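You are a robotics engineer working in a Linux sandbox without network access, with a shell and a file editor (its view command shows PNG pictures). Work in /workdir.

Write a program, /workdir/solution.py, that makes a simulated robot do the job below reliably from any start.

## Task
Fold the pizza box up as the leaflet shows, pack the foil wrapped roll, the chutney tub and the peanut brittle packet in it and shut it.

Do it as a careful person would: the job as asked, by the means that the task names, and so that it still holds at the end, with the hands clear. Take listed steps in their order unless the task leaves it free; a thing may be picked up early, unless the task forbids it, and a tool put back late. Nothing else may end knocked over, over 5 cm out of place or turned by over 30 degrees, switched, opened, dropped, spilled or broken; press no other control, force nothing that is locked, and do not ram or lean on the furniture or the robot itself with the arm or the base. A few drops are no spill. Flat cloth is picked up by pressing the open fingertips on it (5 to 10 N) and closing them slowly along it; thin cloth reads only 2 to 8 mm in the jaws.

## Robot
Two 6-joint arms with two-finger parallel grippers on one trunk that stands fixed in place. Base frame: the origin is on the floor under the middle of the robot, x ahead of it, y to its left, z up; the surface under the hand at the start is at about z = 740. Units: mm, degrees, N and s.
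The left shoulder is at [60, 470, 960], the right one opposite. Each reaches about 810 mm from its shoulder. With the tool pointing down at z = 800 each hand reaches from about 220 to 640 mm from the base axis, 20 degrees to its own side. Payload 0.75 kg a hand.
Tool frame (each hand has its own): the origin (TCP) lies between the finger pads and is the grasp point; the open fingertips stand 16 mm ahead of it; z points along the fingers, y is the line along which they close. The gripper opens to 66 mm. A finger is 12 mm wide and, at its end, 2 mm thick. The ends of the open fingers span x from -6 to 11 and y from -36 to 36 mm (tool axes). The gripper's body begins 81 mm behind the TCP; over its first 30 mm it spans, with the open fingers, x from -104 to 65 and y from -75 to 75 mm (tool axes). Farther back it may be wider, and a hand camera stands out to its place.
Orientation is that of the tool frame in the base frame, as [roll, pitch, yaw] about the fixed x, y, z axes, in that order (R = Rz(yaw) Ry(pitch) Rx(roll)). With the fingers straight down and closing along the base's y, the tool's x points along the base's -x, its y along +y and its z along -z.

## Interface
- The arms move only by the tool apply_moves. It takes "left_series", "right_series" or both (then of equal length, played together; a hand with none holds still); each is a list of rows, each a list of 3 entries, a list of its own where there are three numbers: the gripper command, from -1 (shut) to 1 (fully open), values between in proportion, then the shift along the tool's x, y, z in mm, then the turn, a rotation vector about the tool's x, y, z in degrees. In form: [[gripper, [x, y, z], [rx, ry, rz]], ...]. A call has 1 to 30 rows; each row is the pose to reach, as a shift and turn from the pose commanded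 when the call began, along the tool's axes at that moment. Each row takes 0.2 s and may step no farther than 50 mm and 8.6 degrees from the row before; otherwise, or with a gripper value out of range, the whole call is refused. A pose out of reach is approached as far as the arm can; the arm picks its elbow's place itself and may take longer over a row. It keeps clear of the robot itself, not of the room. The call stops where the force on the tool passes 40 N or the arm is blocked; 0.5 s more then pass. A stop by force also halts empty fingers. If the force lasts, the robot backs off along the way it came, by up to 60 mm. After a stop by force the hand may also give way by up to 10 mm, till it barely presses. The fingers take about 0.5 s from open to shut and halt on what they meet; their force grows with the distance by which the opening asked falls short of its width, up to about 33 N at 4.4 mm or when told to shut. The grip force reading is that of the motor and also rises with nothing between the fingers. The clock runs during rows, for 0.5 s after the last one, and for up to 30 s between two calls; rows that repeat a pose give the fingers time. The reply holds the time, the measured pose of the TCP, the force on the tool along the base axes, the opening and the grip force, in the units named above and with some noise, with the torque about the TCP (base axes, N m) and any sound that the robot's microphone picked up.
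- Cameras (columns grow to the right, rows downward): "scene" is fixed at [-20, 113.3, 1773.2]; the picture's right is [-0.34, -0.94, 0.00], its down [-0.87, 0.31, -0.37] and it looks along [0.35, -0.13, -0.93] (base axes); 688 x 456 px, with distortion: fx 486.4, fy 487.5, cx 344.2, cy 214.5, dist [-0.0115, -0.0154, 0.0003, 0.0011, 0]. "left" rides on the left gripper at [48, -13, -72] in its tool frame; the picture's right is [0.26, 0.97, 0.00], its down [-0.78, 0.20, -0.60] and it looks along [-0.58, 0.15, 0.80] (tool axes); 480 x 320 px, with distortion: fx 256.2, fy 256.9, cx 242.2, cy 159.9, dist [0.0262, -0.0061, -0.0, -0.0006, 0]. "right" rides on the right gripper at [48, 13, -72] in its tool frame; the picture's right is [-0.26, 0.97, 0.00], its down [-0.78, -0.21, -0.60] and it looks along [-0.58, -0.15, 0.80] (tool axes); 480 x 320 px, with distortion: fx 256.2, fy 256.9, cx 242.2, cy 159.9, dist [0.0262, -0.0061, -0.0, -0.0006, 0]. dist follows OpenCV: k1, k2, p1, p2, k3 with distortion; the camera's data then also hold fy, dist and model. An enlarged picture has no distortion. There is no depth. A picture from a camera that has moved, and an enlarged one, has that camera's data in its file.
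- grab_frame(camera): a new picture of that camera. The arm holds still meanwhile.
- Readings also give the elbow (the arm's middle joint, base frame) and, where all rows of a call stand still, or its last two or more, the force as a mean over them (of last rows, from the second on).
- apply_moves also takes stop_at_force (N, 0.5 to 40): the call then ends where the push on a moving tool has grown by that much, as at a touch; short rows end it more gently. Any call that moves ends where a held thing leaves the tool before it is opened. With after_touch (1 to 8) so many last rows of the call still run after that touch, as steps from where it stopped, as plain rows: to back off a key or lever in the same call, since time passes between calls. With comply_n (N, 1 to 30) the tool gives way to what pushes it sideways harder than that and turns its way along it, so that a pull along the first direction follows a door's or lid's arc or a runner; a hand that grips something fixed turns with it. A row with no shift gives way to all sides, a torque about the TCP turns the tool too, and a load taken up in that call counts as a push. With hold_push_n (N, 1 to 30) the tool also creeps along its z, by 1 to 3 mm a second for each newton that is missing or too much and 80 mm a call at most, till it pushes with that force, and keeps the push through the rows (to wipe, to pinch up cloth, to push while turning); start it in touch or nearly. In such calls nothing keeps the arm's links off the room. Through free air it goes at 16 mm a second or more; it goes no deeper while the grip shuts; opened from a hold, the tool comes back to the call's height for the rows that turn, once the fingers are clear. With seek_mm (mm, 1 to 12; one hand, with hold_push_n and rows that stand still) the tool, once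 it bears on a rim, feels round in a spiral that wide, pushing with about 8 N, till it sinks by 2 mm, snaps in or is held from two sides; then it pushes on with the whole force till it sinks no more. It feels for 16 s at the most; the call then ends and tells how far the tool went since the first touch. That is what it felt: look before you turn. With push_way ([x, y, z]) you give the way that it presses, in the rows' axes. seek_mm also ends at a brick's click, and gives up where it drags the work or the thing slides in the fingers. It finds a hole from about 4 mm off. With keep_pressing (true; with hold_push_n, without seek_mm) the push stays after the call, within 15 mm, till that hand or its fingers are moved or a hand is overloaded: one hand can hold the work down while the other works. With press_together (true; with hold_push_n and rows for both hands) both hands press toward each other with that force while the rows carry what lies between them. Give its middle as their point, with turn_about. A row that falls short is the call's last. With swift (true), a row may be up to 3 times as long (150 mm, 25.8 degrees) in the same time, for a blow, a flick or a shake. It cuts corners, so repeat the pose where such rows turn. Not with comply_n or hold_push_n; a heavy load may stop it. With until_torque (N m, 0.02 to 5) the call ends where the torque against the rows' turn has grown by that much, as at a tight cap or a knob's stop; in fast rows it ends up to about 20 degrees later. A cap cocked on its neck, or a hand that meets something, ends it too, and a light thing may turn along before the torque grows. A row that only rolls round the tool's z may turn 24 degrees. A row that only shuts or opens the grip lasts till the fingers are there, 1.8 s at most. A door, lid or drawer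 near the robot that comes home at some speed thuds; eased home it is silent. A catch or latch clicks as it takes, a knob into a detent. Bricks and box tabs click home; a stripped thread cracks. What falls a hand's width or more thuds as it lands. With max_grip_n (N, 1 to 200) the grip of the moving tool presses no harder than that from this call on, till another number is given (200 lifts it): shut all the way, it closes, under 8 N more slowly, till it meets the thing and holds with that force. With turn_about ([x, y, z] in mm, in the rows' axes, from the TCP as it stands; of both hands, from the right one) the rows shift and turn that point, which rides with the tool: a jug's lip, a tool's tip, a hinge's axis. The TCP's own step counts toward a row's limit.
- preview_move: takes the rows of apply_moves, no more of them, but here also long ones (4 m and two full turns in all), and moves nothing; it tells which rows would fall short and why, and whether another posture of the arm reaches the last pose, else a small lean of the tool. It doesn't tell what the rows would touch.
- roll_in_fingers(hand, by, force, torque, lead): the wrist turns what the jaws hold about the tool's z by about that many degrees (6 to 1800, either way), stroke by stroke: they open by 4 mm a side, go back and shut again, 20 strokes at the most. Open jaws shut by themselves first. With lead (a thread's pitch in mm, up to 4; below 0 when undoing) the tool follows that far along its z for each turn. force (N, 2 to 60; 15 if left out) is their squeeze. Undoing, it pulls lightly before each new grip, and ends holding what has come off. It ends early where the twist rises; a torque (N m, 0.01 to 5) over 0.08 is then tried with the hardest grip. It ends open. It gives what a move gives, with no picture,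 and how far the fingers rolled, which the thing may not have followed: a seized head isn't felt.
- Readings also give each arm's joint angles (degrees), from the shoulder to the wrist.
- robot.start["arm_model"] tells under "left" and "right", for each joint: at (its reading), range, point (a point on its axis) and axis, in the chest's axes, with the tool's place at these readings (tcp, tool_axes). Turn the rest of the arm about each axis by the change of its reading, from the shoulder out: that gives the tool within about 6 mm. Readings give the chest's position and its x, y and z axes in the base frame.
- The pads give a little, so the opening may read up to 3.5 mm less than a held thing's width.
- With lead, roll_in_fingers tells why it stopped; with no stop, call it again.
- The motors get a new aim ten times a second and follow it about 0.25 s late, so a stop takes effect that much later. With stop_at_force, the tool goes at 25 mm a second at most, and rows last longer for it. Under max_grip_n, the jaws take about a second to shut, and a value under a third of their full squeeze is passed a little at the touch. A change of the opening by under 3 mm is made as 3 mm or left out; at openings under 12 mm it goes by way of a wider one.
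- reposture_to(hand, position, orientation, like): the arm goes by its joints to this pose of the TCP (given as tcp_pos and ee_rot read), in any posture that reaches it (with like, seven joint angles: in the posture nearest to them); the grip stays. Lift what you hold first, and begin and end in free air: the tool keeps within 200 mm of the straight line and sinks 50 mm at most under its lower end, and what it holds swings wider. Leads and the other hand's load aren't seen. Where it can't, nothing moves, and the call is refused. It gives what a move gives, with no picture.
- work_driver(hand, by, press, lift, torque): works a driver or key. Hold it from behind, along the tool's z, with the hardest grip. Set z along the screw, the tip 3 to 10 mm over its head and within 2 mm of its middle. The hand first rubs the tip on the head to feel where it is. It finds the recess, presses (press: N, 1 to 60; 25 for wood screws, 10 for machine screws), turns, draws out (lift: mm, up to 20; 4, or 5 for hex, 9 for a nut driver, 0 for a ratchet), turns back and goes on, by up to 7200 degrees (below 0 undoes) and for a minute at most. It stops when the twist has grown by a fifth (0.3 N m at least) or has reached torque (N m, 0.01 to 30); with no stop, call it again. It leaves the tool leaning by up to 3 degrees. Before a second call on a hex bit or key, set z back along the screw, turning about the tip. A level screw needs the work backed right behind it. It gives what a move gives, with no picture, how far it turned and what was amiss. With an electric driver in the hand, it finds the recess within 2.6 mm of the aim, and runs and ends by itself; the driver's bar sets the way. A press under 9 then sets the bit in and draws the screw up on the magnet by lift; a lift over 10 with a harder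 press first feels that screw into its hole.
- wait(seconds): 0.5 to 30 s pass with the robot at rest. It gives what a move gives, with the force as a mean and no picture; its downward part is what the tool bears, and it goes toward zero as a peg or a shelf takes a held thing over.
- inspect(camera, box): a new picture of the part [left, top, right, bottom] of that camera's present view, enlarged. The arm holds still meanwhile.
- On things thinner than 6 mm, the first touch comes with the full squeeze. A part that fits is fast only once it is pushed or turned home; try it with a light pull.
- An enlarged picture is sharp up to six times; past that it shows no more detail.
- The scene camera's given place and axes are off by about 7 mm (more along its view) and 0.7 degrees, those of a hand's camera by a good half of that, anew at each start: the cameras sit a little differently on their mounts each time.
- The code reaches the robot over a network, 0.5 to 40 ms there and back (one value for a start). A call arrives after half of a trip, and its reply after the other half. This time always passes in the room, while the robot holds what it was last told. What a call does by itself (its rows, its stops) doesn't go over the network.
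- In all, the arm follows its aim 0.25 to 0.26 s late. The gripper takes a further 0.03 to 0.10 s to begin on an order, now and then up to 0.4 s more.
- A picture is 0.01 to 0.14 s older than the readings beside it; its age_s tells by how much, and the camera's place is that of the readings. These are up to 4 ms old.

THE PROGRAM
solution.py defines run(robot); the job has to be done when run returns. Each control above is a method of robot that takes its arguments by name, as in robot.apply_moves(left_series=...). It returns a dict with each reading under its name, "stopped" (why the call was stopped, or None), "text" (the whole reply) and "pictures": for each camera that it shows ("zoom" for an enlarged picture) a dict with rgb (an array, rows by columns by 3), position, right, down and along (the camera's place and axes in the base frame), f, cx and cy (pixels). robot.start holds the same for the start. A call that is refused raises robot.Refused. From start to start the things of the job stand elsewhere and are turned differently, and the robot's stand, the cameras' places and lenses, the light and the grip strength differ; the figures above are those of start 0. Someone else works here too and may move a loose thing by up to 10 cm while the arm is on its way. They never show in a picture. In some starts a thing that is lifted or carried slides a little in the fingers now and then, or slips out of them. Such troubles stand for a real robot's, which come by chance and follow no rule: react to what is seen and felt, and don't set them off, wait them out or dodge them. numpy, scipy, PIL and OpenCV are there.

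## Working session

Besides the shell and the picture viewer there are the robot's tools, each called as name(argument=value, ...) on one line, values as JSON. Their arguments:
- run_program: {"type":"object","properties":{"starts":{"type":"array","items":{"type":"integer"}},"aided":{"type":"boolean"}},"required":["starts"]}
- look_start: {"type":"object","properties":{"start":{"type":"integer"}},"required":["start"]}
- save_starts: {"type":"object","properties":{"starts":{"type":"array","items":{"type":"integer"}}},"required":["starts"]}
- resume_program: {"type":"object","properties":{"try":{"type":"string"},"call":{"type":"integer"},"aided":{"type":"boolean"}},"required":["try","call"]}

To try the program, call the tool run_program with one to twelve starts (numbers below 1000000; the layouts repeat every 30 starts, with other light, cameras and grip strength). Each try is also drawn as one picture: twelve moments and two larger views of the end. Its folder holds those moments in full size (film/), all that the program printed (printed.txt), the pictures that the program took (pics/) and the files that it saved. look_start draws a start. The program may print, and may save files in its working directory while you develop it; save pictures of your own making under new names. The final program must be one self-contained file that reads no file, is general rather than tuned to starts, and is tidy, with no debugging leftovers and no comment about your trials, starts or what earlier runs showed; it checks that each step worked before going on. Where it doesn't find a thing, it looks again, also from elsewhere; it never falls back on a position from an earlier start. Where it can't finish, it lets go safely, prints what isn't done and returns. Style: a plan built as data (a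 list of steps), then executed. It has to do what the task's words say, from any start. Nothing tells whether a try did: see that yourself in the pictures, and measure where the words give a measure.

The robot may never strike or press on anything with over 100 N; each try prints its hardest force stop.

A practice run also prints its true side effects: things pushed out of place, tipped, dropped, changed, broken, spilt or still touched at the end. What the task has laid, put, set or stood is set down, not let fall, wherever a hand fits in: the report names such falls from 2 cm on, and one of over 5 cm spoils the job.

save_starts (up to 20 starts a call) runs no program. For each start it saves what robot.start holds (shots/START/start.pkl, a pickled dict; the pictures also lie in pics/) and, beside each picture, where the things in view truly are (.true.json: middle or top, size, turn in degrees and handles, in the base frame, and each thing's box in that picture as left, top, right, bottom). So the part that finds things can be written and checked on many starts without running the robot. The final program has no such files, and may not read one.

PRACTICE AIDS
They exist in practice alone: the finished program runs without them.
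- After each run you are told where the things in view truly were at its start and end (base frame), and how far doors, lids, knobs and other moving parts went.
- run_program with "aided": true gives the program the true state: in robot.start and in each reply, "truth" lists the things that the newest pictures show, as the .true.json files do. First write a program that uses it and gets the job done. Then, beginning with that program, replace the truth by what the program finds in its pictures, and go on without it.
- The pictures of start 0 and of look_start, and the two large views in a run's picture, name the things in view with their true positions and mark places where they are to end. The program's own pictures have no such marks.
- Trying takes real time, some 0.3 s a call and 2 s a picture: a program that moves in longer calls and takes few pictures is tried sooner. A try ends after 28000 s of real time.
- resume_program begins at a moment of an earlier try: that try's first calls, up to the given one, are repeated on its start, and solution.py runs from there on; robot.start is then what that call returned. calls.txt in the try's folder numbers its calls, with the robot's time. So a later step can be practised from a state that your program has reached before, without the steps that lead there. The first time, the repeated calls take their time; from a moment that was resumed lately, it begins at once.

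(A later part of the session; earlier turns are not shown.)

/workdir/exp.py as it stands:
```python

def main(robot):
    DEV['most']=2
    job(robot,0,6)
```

```bash
cd /workdir && wc -l src/*.py exp.py && cat mk.sh lg.sh
```

```text
  218 src/a_geom.py
  424 src/b_vision.py
  251 src/c_motion.py
  339 src/d_fold.py
  130 src/dev.py
  451 src/e_job.py
    4 exp.py
 1817 total
cd /workdir; cat src/[a-c]_*.py $(ls src/d_*.py src/e_*.py 2>/dev/null) src/dev.py ${1:-exp.py} > solution.py; python3 -m py_compile solution.py
cd /workdir; for d in $(ls -d runs/* | tail -${1:-1}); do echo $d; cat $d/log.txt; done
```

```bash
cd /workdir && cat src/a_geom.py src/b_vision.py
```

```text
import re
from collections import namedtuple

import cv2
import numpy as np
from scipy.ndimage import map_coordinates
from scipy.spatial import cKDTree
from scipy.spatial.transform import Rotation

TABLE = 740.0
CARD = 2.8
HANDS = ("left", "right")
TIP = np.array([2.5, 0.0, 16.0])      # middle of the shut fingertips, tool frame
JAW = 66.0


class Trouble(Exception):
    """A step cannot be finished."""


# ---------------------------------------------------------------- poses

def vec(*a):
    return np.array(a, float)


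def unit(v):
    return np.asarray(v, float) / np.linalg.norm(v)


def rodrigues(v):
    return cv2.Rodrigues(np.asarray(v, float))[0]


def rotvec(R):
    return Rotation.from_matrix(R).as_rotvec()


def spin(axis, degrees):
    return rodrigues(np.radians(degrees) * unit(axis))


def pose(p=(0, 0, 0), R=np.eye(3)):
    T = np.eye(4)
    T[:3, :3], T[:3, 3] = R, p
    return T


def nudge(x):
    """Pose from a shift and a rotation vector."""
    return pose(x[:3], rodrigues(x[3:6]))


def hinge(point, axis, degrees):
    R = spin(axis, degrees)
    return pose(point - R @ point, R)


def apply(T, P):
    return np.asarray(P, float) @ T[:3, :3].T + T[:3, 3]


def aim(along, camera_side):
    """Tool axes with the fingers pointing `along` and the hand's camera toward `camera_side`."""
    z = unit(along)
    x = unit(camera_side - z * (z @ camera_side))
    return np.c_[x, np.cross(z, x), z]


def blend(A, B, t):
    turn = rodrigues(t * rotvec(A[:3, :3].T @ B[:3, :3]))
    return pose(A[:3, 3] + t * (B[:3, 3] - A[:3, 3]), A[:3, :3] @ turn)


def gap(A, B):
    """Distance (mm) and angle (degrees) between two poses."""
    return np.linalg.norm(A[:3, 3] - B[:3, 3]), np.degrees(np.linalg.norm(rotvec(A[:3, :3].T @ B[:3, :3])))


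X, Y, Z = np.eye(3)
DOWN = aim(-Z, -X)
inv = np.linalg.inv


# ---------------------------------------------------------------- the blank
# Box frame: origin under the middle of the floor panel, y toward the front wall, z up.

def both_halves(half):
    return half + [(-x, y) for x, y in half[::-1]]


def make_panels():
    """name -> (parent, point on the crease, crease axis, outline when flat)"""
    panels = {
        "floor": (None, None, None, both_halves([(81.5, -86.5), (81.5, 86.5)])),
        "front": ("floor", (0, 86.5), X, both_halves([(81.5, 86.5), (82.7, 93), (82.7, 137.6)])),
        "top": ("front", (0, 137.6), X, both_halves([(78.5, 137.6), (78.5, 144.3)])),
        "inner": ("top", (0, 144.3), X, both_halves(
            [(78.5, 144.3), (75.5, 192), (62, 192), (60, 195), (30, 195), (28, 192)])),
        "back": ("floor", (0, -86.5), -X, both_halves([(81, -137.7), (81, -86.5)])),
        "lid": ("back", (0, -137.7), -X, both_halves([(77, -300), (77, -137.7)])),
        "flap": ("lid", (0, -300), -X, both_halves([(60, -343), (71.5, -300)])),
    }
    side = [(81.5, -83.2), (132, -83.2), (132, 83.2), (81.5, 83.2)]
    ear = [(84.7, 83.2), (130.2, 83.2), (130.2, 121), (120.2, 142), (84.7, 142)]
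    wing = [(77, -293), (119.6, -277), (119.6, -191), (111, -175), (101, -160), (92, -150.5), (84, -145.5), (77, -144)]
    for s, name in SIDES.items():
        def put(points, sy=1):
            return [(s * x, sy * y) for x, y in points][::s * sy]
        panels[name + " side"] = ("floor", (s * 81.5, 0), -s * Y, put(side))
        panels[name + " front ear"] = (name + " side", (0, 83.2), X, put(ear))
        panels[name + " back ear"] = (name + " side", (0, -83.2), -X, put(ear, -1))
        panels[name + " wing"] = ("lid", (s * 77, 0), -s * Y, put(wing))
    return panels


SIDES = {1: "far", -1: "near"}
PANELS = make_panels()
CREASES = list(PANELS)[1:]
SLOTS = [[(s * x, y) for x, y in [(26.5, 77), (26.5, 81.5), (63, 81.5), (63, 77)]][::s] for s in SIDES]


def panel_poses(angles):
    """Where each flat panel has gone, in the box frame, at these crease angles."""
    poses = {"floor": np.eye(4)}
    for name in CREASES:
        parent, point, axis, _ = PANELS[name]
        poses[name] = poses[parent] @ hinge(vec(*point, CARD / 2), axis, angles.get(name, 0.0))
    return poses


def carried_by(name, crease):
    return name is not None and (name == crease or carried_by(PANELS[name][0], crease))


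def sample_edges():
    points, tangents, owners = [], [], []
    for i, (name, panel) in enumerate(PANELS.items()):
        for outline in [panel[3]] + (SLOTS if name == "floor" else []):
            outline = np.array(outline, float)
            for a, b in zip(outline, np.roll(outline, -1, 0)):
                n = max(1, int(np.linalg.norm(b - a) / 1.5))
                for z in (0, CARD):
                    points += [[*(a + (k + 0.5) / n * (b - a)), z] for k in range(n)]
                    tangents += [[*unit(b - a), 0]] * n
                    owners += [i] * n
    return np.array(points), np.array(tangents), np.array(owners)


EDGE_POINTS, EDGE_TANGENTS, EDGE_OWNERS = sample_edges()
CARRIED = np.array([[carried_by(name, crease) for crease in CREASES] for name in PANELS])


# ---------------------------------------------------------------- the arms

class Chain:
    """Kinematics of one arm; joint angles in degrees."""
    USED = [0, 1, 3, 4, 5, 6]
    GIVE = vec(0.2, 0.15, 0.1, 0.57, 0.33, 0.5)             # degrees per N m
    FRICTION = vec(0.13, 0.12, 0.19, 0.19, 0.18, 0.15)      # degrees
    FRICTION_PER_LOAD = vec(0, 0.095, 0.07, 0, 0, 0)

    def __init__(self, model, chest):
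        def pick(key):
            return np.array(model[key], float)[self.USED]
        self.zero, self.range = pick("at"), pick("range")
        self.points = pick("point") + chest
        self.axes = np.array([unit(a) for a in pick("axis")])
        self.tool = pose(model["tcp"] + chest, Rotation.from_matrix(np.transpose(model["tool_axes"])).as_matrix())

    def forward(self, q):
        """Tool pose, and a point on and the direction of each joint axis."""
        T, points, axes = np.eye(4), [], []
        for point, axis, angle in zip(self.points, self.axes, q - self.zero):
            points.append(apply(T, point))
            axes.append(T[:3, :3] @ axis)
            T = T @ hinge(point, axis, angle)
        return T @ self.tool, np.array(points), np.array(axes)

    def solve(self, goal, q):
        """Joint angles near q that reach the goal, or None."""
        q = np.array(q, float)
        for _ in range(40):
            T, points, axes = self.forward(q)
            miss = np.r_[goal[:3, 3] - T[:3, 3], 200 * cv2.Rodrigues(goal[:3, :3] @ T[:3, :3].T)[0].ravel()]
            if np.linalg.norm(miss) < 0.05:
                return q
            J = np.r_[np.cross(axes, T[:3, 3] - points).T, 200 * axes.T]
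            step = np.linalg.solve(J.T @ J + 10 * np.eye(6), J.T @ miss)
            q += np.degrees(step * min(1, 0.3 / np.abs(step).max()))
        return None

    def lag(self, q, push):
        """Degrees by which each joint gives under the arm's weight and a push (N) of the fingertips,
        and by which friction holds it back."""
        T, points, axes = self.forward(q)
        loads = [(points[1:3].mean(0), -7.8 * Z), (points[2:4].mean(0), -4.9 * Z), (points[3:5].mean(0), -3.9 * Z),
                 (points[4] + 100 * T[:3, 2], -6.6 * Z), (apply(T, TIP), -push)]
        torque = vec(*(sum(np.cross(at - points[j], force) @ axes[j] for at, force in loads[max(j - 1, 0):]) / 1000
                       for j in range(6)))
        return self.GIVE * torque, self.FRICTION + self.FRICTION_PER_LOAD * np.abs(torque)

    def natural(self, goal):
        """A first guess at the elbow-up posture for a goal."""
        reach = apply(goal, (0, 0, -200)) - self.points[1]
        start = self.points[4] - self.points[1]
        swing = np.degrees(np.arctan2(np.cross(start, reach)[2], start[:2] @ reach[:2])) * self.axes[0][2]
        q = vec(self.zero[0] + swing, 30, 85, 0, 65, 0)
        T, _, axes = self.forward(q)
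        q[5] = np.degrees(np.arctan2(np.cross(T[:3, 0], goal[:3, 0]) @ axes[5], T[:3, 0] @ goal[:3, 0]))
        return q

    def margin(self, q):
        """Degrees left to the nearest joint limit or to a straight elbow."""
        if q is None:
            return -90.0
        return min((q - self.range[:, 0]).min(), (self.range[:, 1] - q).min(), q[2] - 20)


# ---------------------------------------------------------------- pictures

def sample(image, uv):
    return map_coordinates(image, uv.T[::-1], order=1, mode="nearest")


def is_table(warmth, green, light):
    return (warmth < 0.2) & (light > -0.8)


def is_card(warmth, green, light):
    return (warmth > 0.6) & (warmth < 1.4) & (green < 0.17) & (light > -1.1)


def is_yellow(warmth, green, light):
    return (warmth > 1.0) & (green > 0.17)


def is_green(warmth, green, light):
    return (warmth < 1.0) & (green > 0.27) & (light > -0.45)


def is_pale(warmth, green, light):
    return (warmth > 0.24) & (warmth < 0.62) & (np.abs(green) < 0.15) & (light > -0.35)


ROOM = np.array([[140.0, 780.0], [-800.0, 600.0]])      # x and y range of the maps


def cells(points, step):
    """Column and row of points in a map."""
    return ((np.asarray(points)[..., :2] - ROOM[:, 0]) / step)[..., ::-1]


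def places(mask, step):
    return np.argwhere(mask) * step + ROOM[:, 0]


def disc(radius):
    return cv2.getStructuringElement(cv2.MORPH_ELLIPSE, (2 * int(radius) + 1,) * 2)


def blobs(mask, opening, closing):
    """The filled patches of a mask, as contours."""
    mask = cv2.morphologyEx(mask.astype(np.uint8), cv2.MORPH_CLOSE, disc(closing))
    mask = cv2.morphologyEx(mask, cv2.MORPH_OPEN, disc(opening))
    return cv2.findContours(mask, cv2.RETR_EXTERNAL, cv2.CHAIN_APPROX_NONE)[0]


class View:
    """One picture with its camera's data. Colours are taken as log ratios to the table's blue, which is free of the
    camera's cast; edge points are kept undistorted, about the picture's centre."""

    def __init__(self, camera, picture):
        self.camera, self.rgb, self.f = camera, picture["rgb"], picture["f"]
        self.K = np.array([[self.f, 0, picture["cx"]], [0, picture.get("fy", self.f), picture["cy"]], [0, 0, 1.0]])
        self.dist = np.array(picture.get("dist", np.zeros(5)), float)
        axes = np.c_[picture["right"], picture["down"], picture["along"]]
        self.given = pose(picture["position"], Rotation.from_matrix(axes).as_matrix())
        self.smooth = cv2.GaussianBlur(self.rgb.astype(np.float32), (0, 0), 0.7) + 8
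        red, green, blue = np.log(self.smooth).transpose(2, 0, 1)
        tones = np.dstack([red - blue, green - (red + blue) / 2, green])
        table = np.median(tones[red - blue < np.percentile(red - blue, 8) + 0.12], axis=0)
        self.tones = tones - table
        self.tint = self.smooth[..., 0] - self.smooth[..., 2] * np.exp(table[0] + 0.4)
        self.q = self.width = self.outline = None

    def ideal(self, uv):
        if not len(uv):
            return np.zeros((0, 2))
        return cv2.undistortPoints(np.asarray(uv, float).reshape(-1, 1, 2), self.K, self.dist).reshape(-1, 2) * self.f

    def pixels(self, in_camera):
        points = np.asarray(in_camera, float).reshape(-1, 1, 3)
        return cv2.projectPoints(points, np.zeros(3), np.zeros(3), self.K, self.dist)[0].reshape(-1, 2)

    def card_outline(self):
        """Points where brown card borders on the blue table, with outward normals."""
        tint, found = self.tint, []
        for across, (a, b) in enumerate(((tint[:-1], tint[1:]), (tint[:, :-1], tint[:, 1:]))):
            v, u = np.nonzero(a * b < 0)
            t = a[v, u] / (a[v, u] - b[v, u])
            found.append(np.c_[u + t * across, v + t * (1 - across)])
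        uv = np.vstack(found)
        gy, gx = np.gradient(cv2.GaussianBlur(np.clip(self.tones[..., 0], 0, 0.8), (0, 0), 1.2))
        n = -np.c_[sample(gx, uv), sample(gy, uv)]
        n /= np.linalg.norm(n, axis=1)[:, None] + 1e-9

        def tones(depth):
            return [sample(tone, uv - depth * n) for tone in self.tones.transpose(2, 0, 1)]

        good = (is_card(*tones(2)) | is_card(*tones(3.5))) & (is_table(*tones(-2)) | is_table(*tones(-3.5)))
        good &= ~is_yellow(*tones(5))
        return self.ideal(uv[good]), n[good]

    def from_above(self, eye, height, step):
        """The tones on a level plane, as maps over x and y; not-a-number where the picture doesn't reach."""
        x, y = np.meshgrid(*(np.arange(low, high, step) for low, high in ROOM), indexing="ij")
        P = apply(inv(eye), np.dstack([x, y, np.full(x.shape, height)]))
        xy = P[..., :2] / np.maximum(P[..., 2:], 1)
        r2 = np.square(xy).sum(2, keepdims=True)
        uv = xy * (1 + self.dist[0] * r2 + self.dist[1] * r2 ** 2) * np.diag(self.K)[:2] + self.K[:2, 2]
        uv = np.where(r2 < 2, uv, -9).astype(np.float32)
        maps = cv2.remap(self.tones, uv, None, cv2.INTER_LINEAR, borderValue=(np.nan,) * 3)
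        return maps.transpose(2, 0, 1)

    def dark_outline(self):
        """Points where something black borders on anything lighter, with outward normals."""
        light = self.smooth.sum(2)
        level = np.log(light)
        v, u = np.nonzero(cv2.Canny(np.clip((level - 3) * 60, 0, 255).astype(np.uint8), 25, 60, L2gradient=True))
        gy, gx = np.gradient(level)
        uv, n = np.c_[u, v].astype(float), np.c_[gx[v, u], gy[v, u]]
        n /= np.linalg.norm(n, axis=1)[:, None] + 1e-9
        dark, bright = sample(light, uv - 4 * n), sample(light, uv + 4 * n)
        good = (bright > 1.6 * dark) & (dark < 0.5 * np.percentile(light, 85))
        uv, n, half = uv[good], n[good], (dark + bright)[good] / 2
        for _ in range(3):
            slope = np.maximum(sample(light, uv + n / 2) - sample(light, uv - n / 2), 1)
            uv = uv + n * np.clip((half - sample(light, uv)) / slope, -1, 1)[:, None]
        return self.ideal(uv), n


def project_edges(points, tangents, f):
    """Ideal pixels and picture normals of edge points given in the camera's frame."""
    xy = points[:, :2] / np.maximum(points[:, 2:], 1)
    way = tangents[:, :2] - xy * tangents[:, 2:]
    way /= np.linalg.norm(way, axis=1)[:, None] + 1e-9
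    return xy * f, np.c_[way[:, 1], -way[:, 0]]


def finger_edges(width):
    """Points and tangents along the outline of both fingertips, tool frame."""
    points, tangents = [], []
    for s in (1, -1):
        y = width / 2 + 0.1
        for a, b in (((7.2, y + 2.86, 16), (13.5, y + 14.9, -14)), ((-1.5, y, 16), (6.5, y, 16)),
                     ((-2.3, y, 16), (-14.5, y + 3.5, -19))):
            a, b = vec(*a) * (1, s, 1), vec(*b) * (1, s, 1)
            points += [a + t * (b - a) for t in np.linspace(0.08, 0.92, 25)]
            tangents += [b - a] * 25
    return np.array(points), np.array(tangents)


def placed_edges(poses, which=slice(None)):
    T = np.array(list(poses.values()))[EDGE_OWNERS[which]]
    points = np.einsum("nij,nj->ni", T[:, :3, :3], EDGE_POINTS[which]) + T[:, :3, 3]
    return points, np.einsum("nij,nj->ni", T[:, :3, :3], EDGE_TANGENTS[which])


def silhouette(view, poses):
    """Edge points on the box's outer outline: indices, ideal pixels, outward normals. Poses: camera frame."""
    points, tangents = placed_edges(poses)
    xy, n = project_edges(points, tangents, view.f)
    border = 80
    origin = view.K[:2, 2] + border
    mask = np.zeros([2 * (size + 2 * border) for size in view.rgb.shape[:2]], np.uint8)

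    def corners(name, outline, heights):
        P = apply(poses[name], [(x, y, z) for z in heights for x, y in outline])
        return ((P[:, :2] / np.maximum(P[:, 2:], 10) * view.f + origin) * 32).clip(-1e7, 1e7).astype(np.int32)

    for name, panel in PANELS.items():
        if name == "inner":
            for z in (0, CARD / 2, CARD):
                cv2.fillPoly(mask, [corners(name, panel[3], [z])], 1, shift=4)
        else:
            cv2.fillConvexPoly(mask, cv2.convexHull(corners(name, panel[3], (0, CARD))), 1, shift=4)
        for slot in SLOTS if name == "floor" else ():
            cv2.fillConvexPoly(mask, corners(name, slot, [CARD / 2]), 0, shift=4)

    def bare(p):
        u, v = np.round((p + origin) * 2).clip(-1, 1e6).astype(int).T
        inside = (u >= 0) & (v >= 0) & (u < mask.shape[1]) & (v < mask.shape[0])
        return inside & (mask[v * inside, u * inside] == 0)

    ahead, behind = bare(xy + n), bare(xy - n)
    which = np.nonzero((ahead != behind) & (points[:, 2] > 15))[0]
    return which, xy[which], np.where(ahead[:, None], n, -n)[which]


def pair(xy, n, other_xy, other_n, radius):
    """For each edge point the nearest like-facing other one, and whether it is near enough."""
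    weight = 2 * radius + 3
    far, nearest = cKDTree(np.c_[other_xy, weight * other_n]).query(np.c_[xy, weight * n])
    return nearest, far < 2.5 * radius + 3


def pixel_slopes(points, n, f):
    """How far an edge moves along its normal for each mm that its point moves in the camera's frame."""
    return np.c_[n, -(n * points[:, :2]).sum(1) / points[:, 2]] * f / points[:, 2:]


class Belief:
    """Joint estimate, with covariance, of the arms' and cameras' errors, the box's pose and its crease angles."""
    JOINTS = {"left": slice(0, 6), "right": slice(6, 12)}
    FOOT = {"left": slice(12, 18), "right": slice(18, 24)}
    MOUNT = {"left": slice(24, 30), "right": slice(30, 36), "scene": slice(36, 42)}
    BOX = slice(42, 48)
    FOLDS = slice(48, 48 + len(CREASES))
    JITTER = slice(FOLDS.stop, FOLDS.stop + 6)

    def __init__(self, chains):
        self.chains = chains
        self.x = np.zeros(self.JITTER.stop)
        joints, foot = [1.0, 1.0, 1.2, 2.5, 2.5, 2.5], [1.5] * 3 + [0.003] * 3
        mount, scene = [3, 3, 4] + [0.005] * 3, [6, 6, 12] + [0.012] * 3
        spread = joints * 2 + foot * 2 + mount * 2 + scene + [1] * 6 + [0.1] * len(CREASES) + [1] * 6
        self.P = np.diag(np.square(spread))

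    def reset(self, part, value, spread):
        """Forget what is known about a part of the state and start it anew."""
        self.x[part] = value
        self.P[part, :] = 0
        self.P[:, part] = 0
        self.P[part, part] = np.diag(np.square(np.broadcast_to(spread, self.x[part].shape)))

    def put(self, box):
        """The box should have come to this pose."""
        self.reset(self.BOX, [*box[:3, 3], 0, 0, np.arctan2(box[1, 0], box[0, 0])], [10, 10, 0.2, 1e-3, 1e-3, 0.05])

    def loosen(self, shift, turn):
        """The box may have slid on the table."""
        self.P[self.BOX, self.BOX] += np.diag(np.square([shift, shift, 0, 0, 0, np.radians(turn)]))

    def expect(self, crease, angle, spread):
        i = self.FOLDS.start + CREASES.index(crease)
        self.reset(slice(i, i + 1), angle, spread)

    @property
    def box(self):
        b = self.x[self.BOX]
        return pose(b[:3], rodrigues([b[3], b[4], 0]) @ rodrigues(b[5] * Z))

    @property
    def angles(self):
        return dict(zip(CREASES, self.x[self.FOLDS]))

    def outline(self):
        poses = panel_poses(self.angles)
        return np.vstack([apply(self.box @ poses[name], [(x, y, 0) for x, y in PANELS[name][3]]) for name in PANELS])

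    def doubt(self, crease):
        i = self.FOLDS.start + CREASES.index(crease)
        return np.sqrt(self.P[i, i])

    def foot(self, hand):
        shoulder = pose(self.chains[hand].points[1])
        return shoulder @ nudge(self.x[self.FOOT[hand]]) @ inv(shoulder)

    def correction(self, hand, q):
        """Turns a pose as read at joint readings q into the true one."""
        chain = self.chains[hand]
        return self.foot(hand) @ chain.forward(q + self.x[self.JOINTS[hand]])[0] @ inv(chain.forward(q)[0])

    def joints_for(self, hand, goal, q):
        """Joint readings near q at which the tool truly stands at the goal, or None."""
        offsets = self.x[self.JOINTS[hand]]
        true = self.chains[hand].solve(inv(self.foot(hand)) @ goal, q + offsets)
        return None if true is None else true - offsets

    def eye(self, view):
        """True pose of the camera that took a picture."""
        T = view.given @ nudge(self.x[self.MOUNT[view.camera]]) @ nudge(self.x[self.JITTER])
        return T if view.camera == "scene" else self.correction(view.camera, view.q) @ T

    def eye_slopes(self, view):
        """Shift and turn of the camera, in its own axes, for each entry of the state."""
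        G = np.zeros((6, len(self.x)))
        G[:, self.MOUNT[view.camera]] = G[:, self.JITTER] = np.eye(6)
        if view.camera != "scene":
            T = self.eye(view)
            _, points, axes = self.chains[view.camera].forward(view.q)
            back = np.kron(np.eye(2), T[:3, :3].T)
            G[:, self.JOINTS[view.camera]] = back @ np.radians(np.c_[np.cross(axes, T[:3, 3] - points), axes]).T
            lever = np.cross(np.eye(3), T[:3, 3] - points[1]).T
            G[:, self.FOOT[view.camera]] = back @ np.block([[np.eye(3), lever], [np.zeros((3, 3)), np.eye(3)]])
        return G

    def refine(self, measure, radii):
        """Robust Gauss-Newton update; measure(radius) gives misses (px), their slopes and their noise."""
        x0, prior, H = self.x.copy(), inv(self.P), None
        for radius in radii:
            miss, J, noise = measure(radius)
            if len(miss) < 12:
                self.x = x0
                return np.zeros(0)
            w = 1 / (1 + (2 * miss / radius) ** 2) / np.maximum(noise, 2 * radius) ** 2
            H = J.T @ (J * w[:, None]) + prior
            self.x = self.x - np.linalg.solve(H, J.T @ (w * miss) + prior @ (self.x - x0))
        self.P = inv(H)
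        return miss

    def see_fingers(self, view, tool):
        """Learn how a hand's camera sits on its mount from its own fingertips. `tool` is the pose as read."""
        seen, facing = view.dark_outline()
        if len(seen) < 50:
            return 0.0
        points, tangents = finger_edges(view.width)
        middles = np.c_[np.full(len(points), 2), np.sign(points[:, 1]) * (view.width / 2 + 3), np.zeros(len(points))]

        def measure(radius):
            T = inv(view.given @ nudge(self.x[self.MOUNT[view.camera]])) @ tool
            P = apply(T, points)
            xy, n = project_edges(P, tangents @ T[:3, :3].T, view.f)
            n *= np.sign(((xy - project_edges(apply(T, middles), P, view.f)[0]) * n).sum(1))[:, None]
            nearest, good = pair(xy, n, seen, facing, radius)
            slopes = pixel_slopes(P, n, view.f)
            J = np.zeros((len(P), len(self.x)))
            J[:, self.MOUNT[view.camera]] = -np.c_[slopes, np.cross(P, slopes)]
            return ((xy - seen[nearest]) * n).sum(1)[good], J[good], 3.0

        return np.sum(np.abs(self.refine(measure, (25, 15, 10, 6, 4, 2, 1.5, 1.5))) < 0.8) / len(points)

    def find_box(self, view, turns):
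        """Look for the box all over the table, turned by any of these angles; start anew there if it has moved."""
        step, size, eye = 4.0, 110, self.eye(view)
        tones = view.from_above(eye, TABLE, step)
        evidence = is_card(*tones).astype(np.float32) - is_table(*tones)
        poses, found = panel_poses(self.angles), []
        for turn in turns:
            box, stencil = self.box @ pose(R=spin(Z, turn)), np.zeros((2 * size + 1,) * 2, np.uint8)
            for name, panel in PANELS.items():
                P = apply(box @ poses[name], [(x, y, CARD) for x, y in panel[3]]) - eye[:3, 3]
                P = P * (TABLE - eye[2, 3]) / P[:, 2:] + eye[:3, 3] - box[:3, 3]
                cv2.fillPoly(stencil, [np.round(16 * (P[:, 1::-1] / step + size)).astype(np.int32)], 1, shift=4)
            weights = 2.0 * stencil - cv2.dilate(stencil, disc(5))
            score = cv2.filter2D(evidence, -1, weights, borderType=cv2.BORDER_CONSTANT) / np.abs(weights).sum()
            found.append((score.max(), *places(score == score.max(), step)[0], turn))
            if turn == 0:
                here = sample(cv2.dilate(score, disc(2)), cells([box[:3, 3]], step))[0]
        best, x, y, turn = max(found)
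        if best > here + 0.02:
            self.put(pose((x, y, TABLE), self.box[:3, :3] @ spin(Z, turn)))
        return best

    def see_box(self, view, reach):
        """Fit the box to a picture, searching `reach` mm wide. Gives the share of the outline that fits."""
        view.outline = view.outline or view.card_outline()
        seen, facing = view.outline
        if len(seen) < 30:
            return 0.0
        self.reset(self.JITTER, 0, [0.01] * 3 + [1e-5] * 3 if view.camera == "scene" else [0.5] * 3 + [0.003] * 3)
        scale = view.f / np.linalg.norm(self.eye(view)[:3, 3] - self.box[:3, 3])
        G = self.eye_slopes(view)

        def measure(radius):
            world = inv(self.eye(view))
            box = world @ self.box
            poses = {name: box @ T for name, T in panel_poses(self.angles).items()}
            which, xy, n = silhouette(view, poses)
            if len(which) < 12:
                return [], None, None
            nearest, good = pair(seen, facing, xy, n, radius)
            which, xy, n = which[nearest[good]], xy[nearest[good]], n[nearest[good]]
            P = placed_edges(poses, which)[0]
            slopes = pixel_slopes(P, n, view.f)
            J = -np.c_[slopes, np.cross(P, slopes)] @ G
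            J[:, self.BOX] = np.c_[slopes @ world[:3, :3], np.cross(P - box[:3, 3], slopes) @ world[:3, :3]]
            for i, crease in enumerate(CREASES):
                _, point, axis, _ = PANELS[crease]
                swing = np.cross(poses[crease][:3, :3] @ axis, P - apply(poses[crease], (*point, CARD / 2)))
                J[:, self.FOLDS.start + i] = np.radians((swing * slopes).sum(1)) * CARRIED[EDGE_OWNERS[which], i]
            return ((xy - seen[good]) * n).sum(1), J, 3.0 * max(1, scale)

        radii = [r for r in reach * scale * 0.7 ** np.arange(14) if r > 1.5] + [1.5] * 3
        miss = self.refine(measure, radii)
        return np.sum(np.abs(miss) < max(1.2, scale)) / len(seen)



# An item: its size, and the colour, height, length and breadth of the patch by which it is known.
Item = namedtuple("Item", "name size colour level patch")
ROLL = Item("foil wrapped roll", (115, 36, 24), is_pale, 22, (112, 32))
TUB = Item("chutney tub", (50, 50, 24), is_green, 24, (34, 34))
PACKET = Item("peanut brittle packet", (75, 40, 18), is_yellow, 9, (75, 40))
ITEMS = ROLL, TUB, PACKET


def spot(item, view, eye, floor=TABLE):
    """Pose of an item's foot, its length along x, or None if it is not wholly in the picture."""
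    step, found = 1.5, []
    tones = view.from_above(eye, floor + item.level, step)
    mask = item.colour(*tones)
    if item is ROLL:
        mask &= cv2.dilate(cv2.erode(is_green(*tones).astype(np.uint8), disc(2)), disc(11)) == 0
    for contour in blobs(mask, 3 if item is ROLL else 1, 3 if item is TUB else 1):
        m = cv2.moments(cv2.convexHull(contour) if item is TUB else contour)
        if m["m00"] < 50:
            continue
        middle = vec(m["m01"], m["m10"]) / m["m00"] * step + ROOM[:, 0]
        spread = np.array([[m["mu02"], m["mu11"]], [m["mu11"], m["mu20"]]]) / m["m00"] * step ** 2
        if item is PACKET:
            smear = item.size[2] * (middle - eye[:2, 3]) / (eye[2, 3] - floor)
            spread -= np.outer(smear, smear) / 8
        sizes, axes = np.linalg.eigh(spread)
        sizes = np.sqrt(np.abs(sizes[::-1]) * (16 if item is TUB else 12)) + step
        misfit = np.max(np.abs(sizes - item.patch) / (5 + 0.08 * np.array(item.patch)))
        if misfit < 1 and in_plain_view(contour, tones, 9 if item is TUB else 4):
            found.append((misfit, *middle, np.degrees(np.arctan2(axes[1, 1], axes[0, 1]))))
    if not found:
        return None
    _, x, y, turn = min(found)
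    return pose((x, y, floor), spin(Z, turn))


def in_plain_view(contour, tones, distance):
    """Whether a patch lies on table or card, with no arm or picture's edge across it."""
    patch = cv2.drawContours(np.zeros(tones[0].shape, np.uint8), [contour], 0, 1, -1)
    around = tones[:, cv2.dilate(patch, disc(distance + 2)) > cv2.dilate(patch, disc(distance))]
    return np.mean((around[0] < 0.22) | (around[0] > 0.58) | (around[1] > 0.15)) > 0.8


def leaflet_points(view, eye):
    """Where the leaflet hides the table."""
    step = 4.0
    tones = view.from_above(eye, TABLE, step)
    mask = np.zeros(tones[0].shape, np.uint8)
    for contour in blobs(is_pale(*tones) & (tones[2] > 0.2), 2, 1):
        if cv2.contourArea(contour) * step ** 2 > 8000:
            cv2.drawContours(mask, [contour], 0, 1)
    points = places(mask, step)
    return points[points[:, 0] > 400]
```

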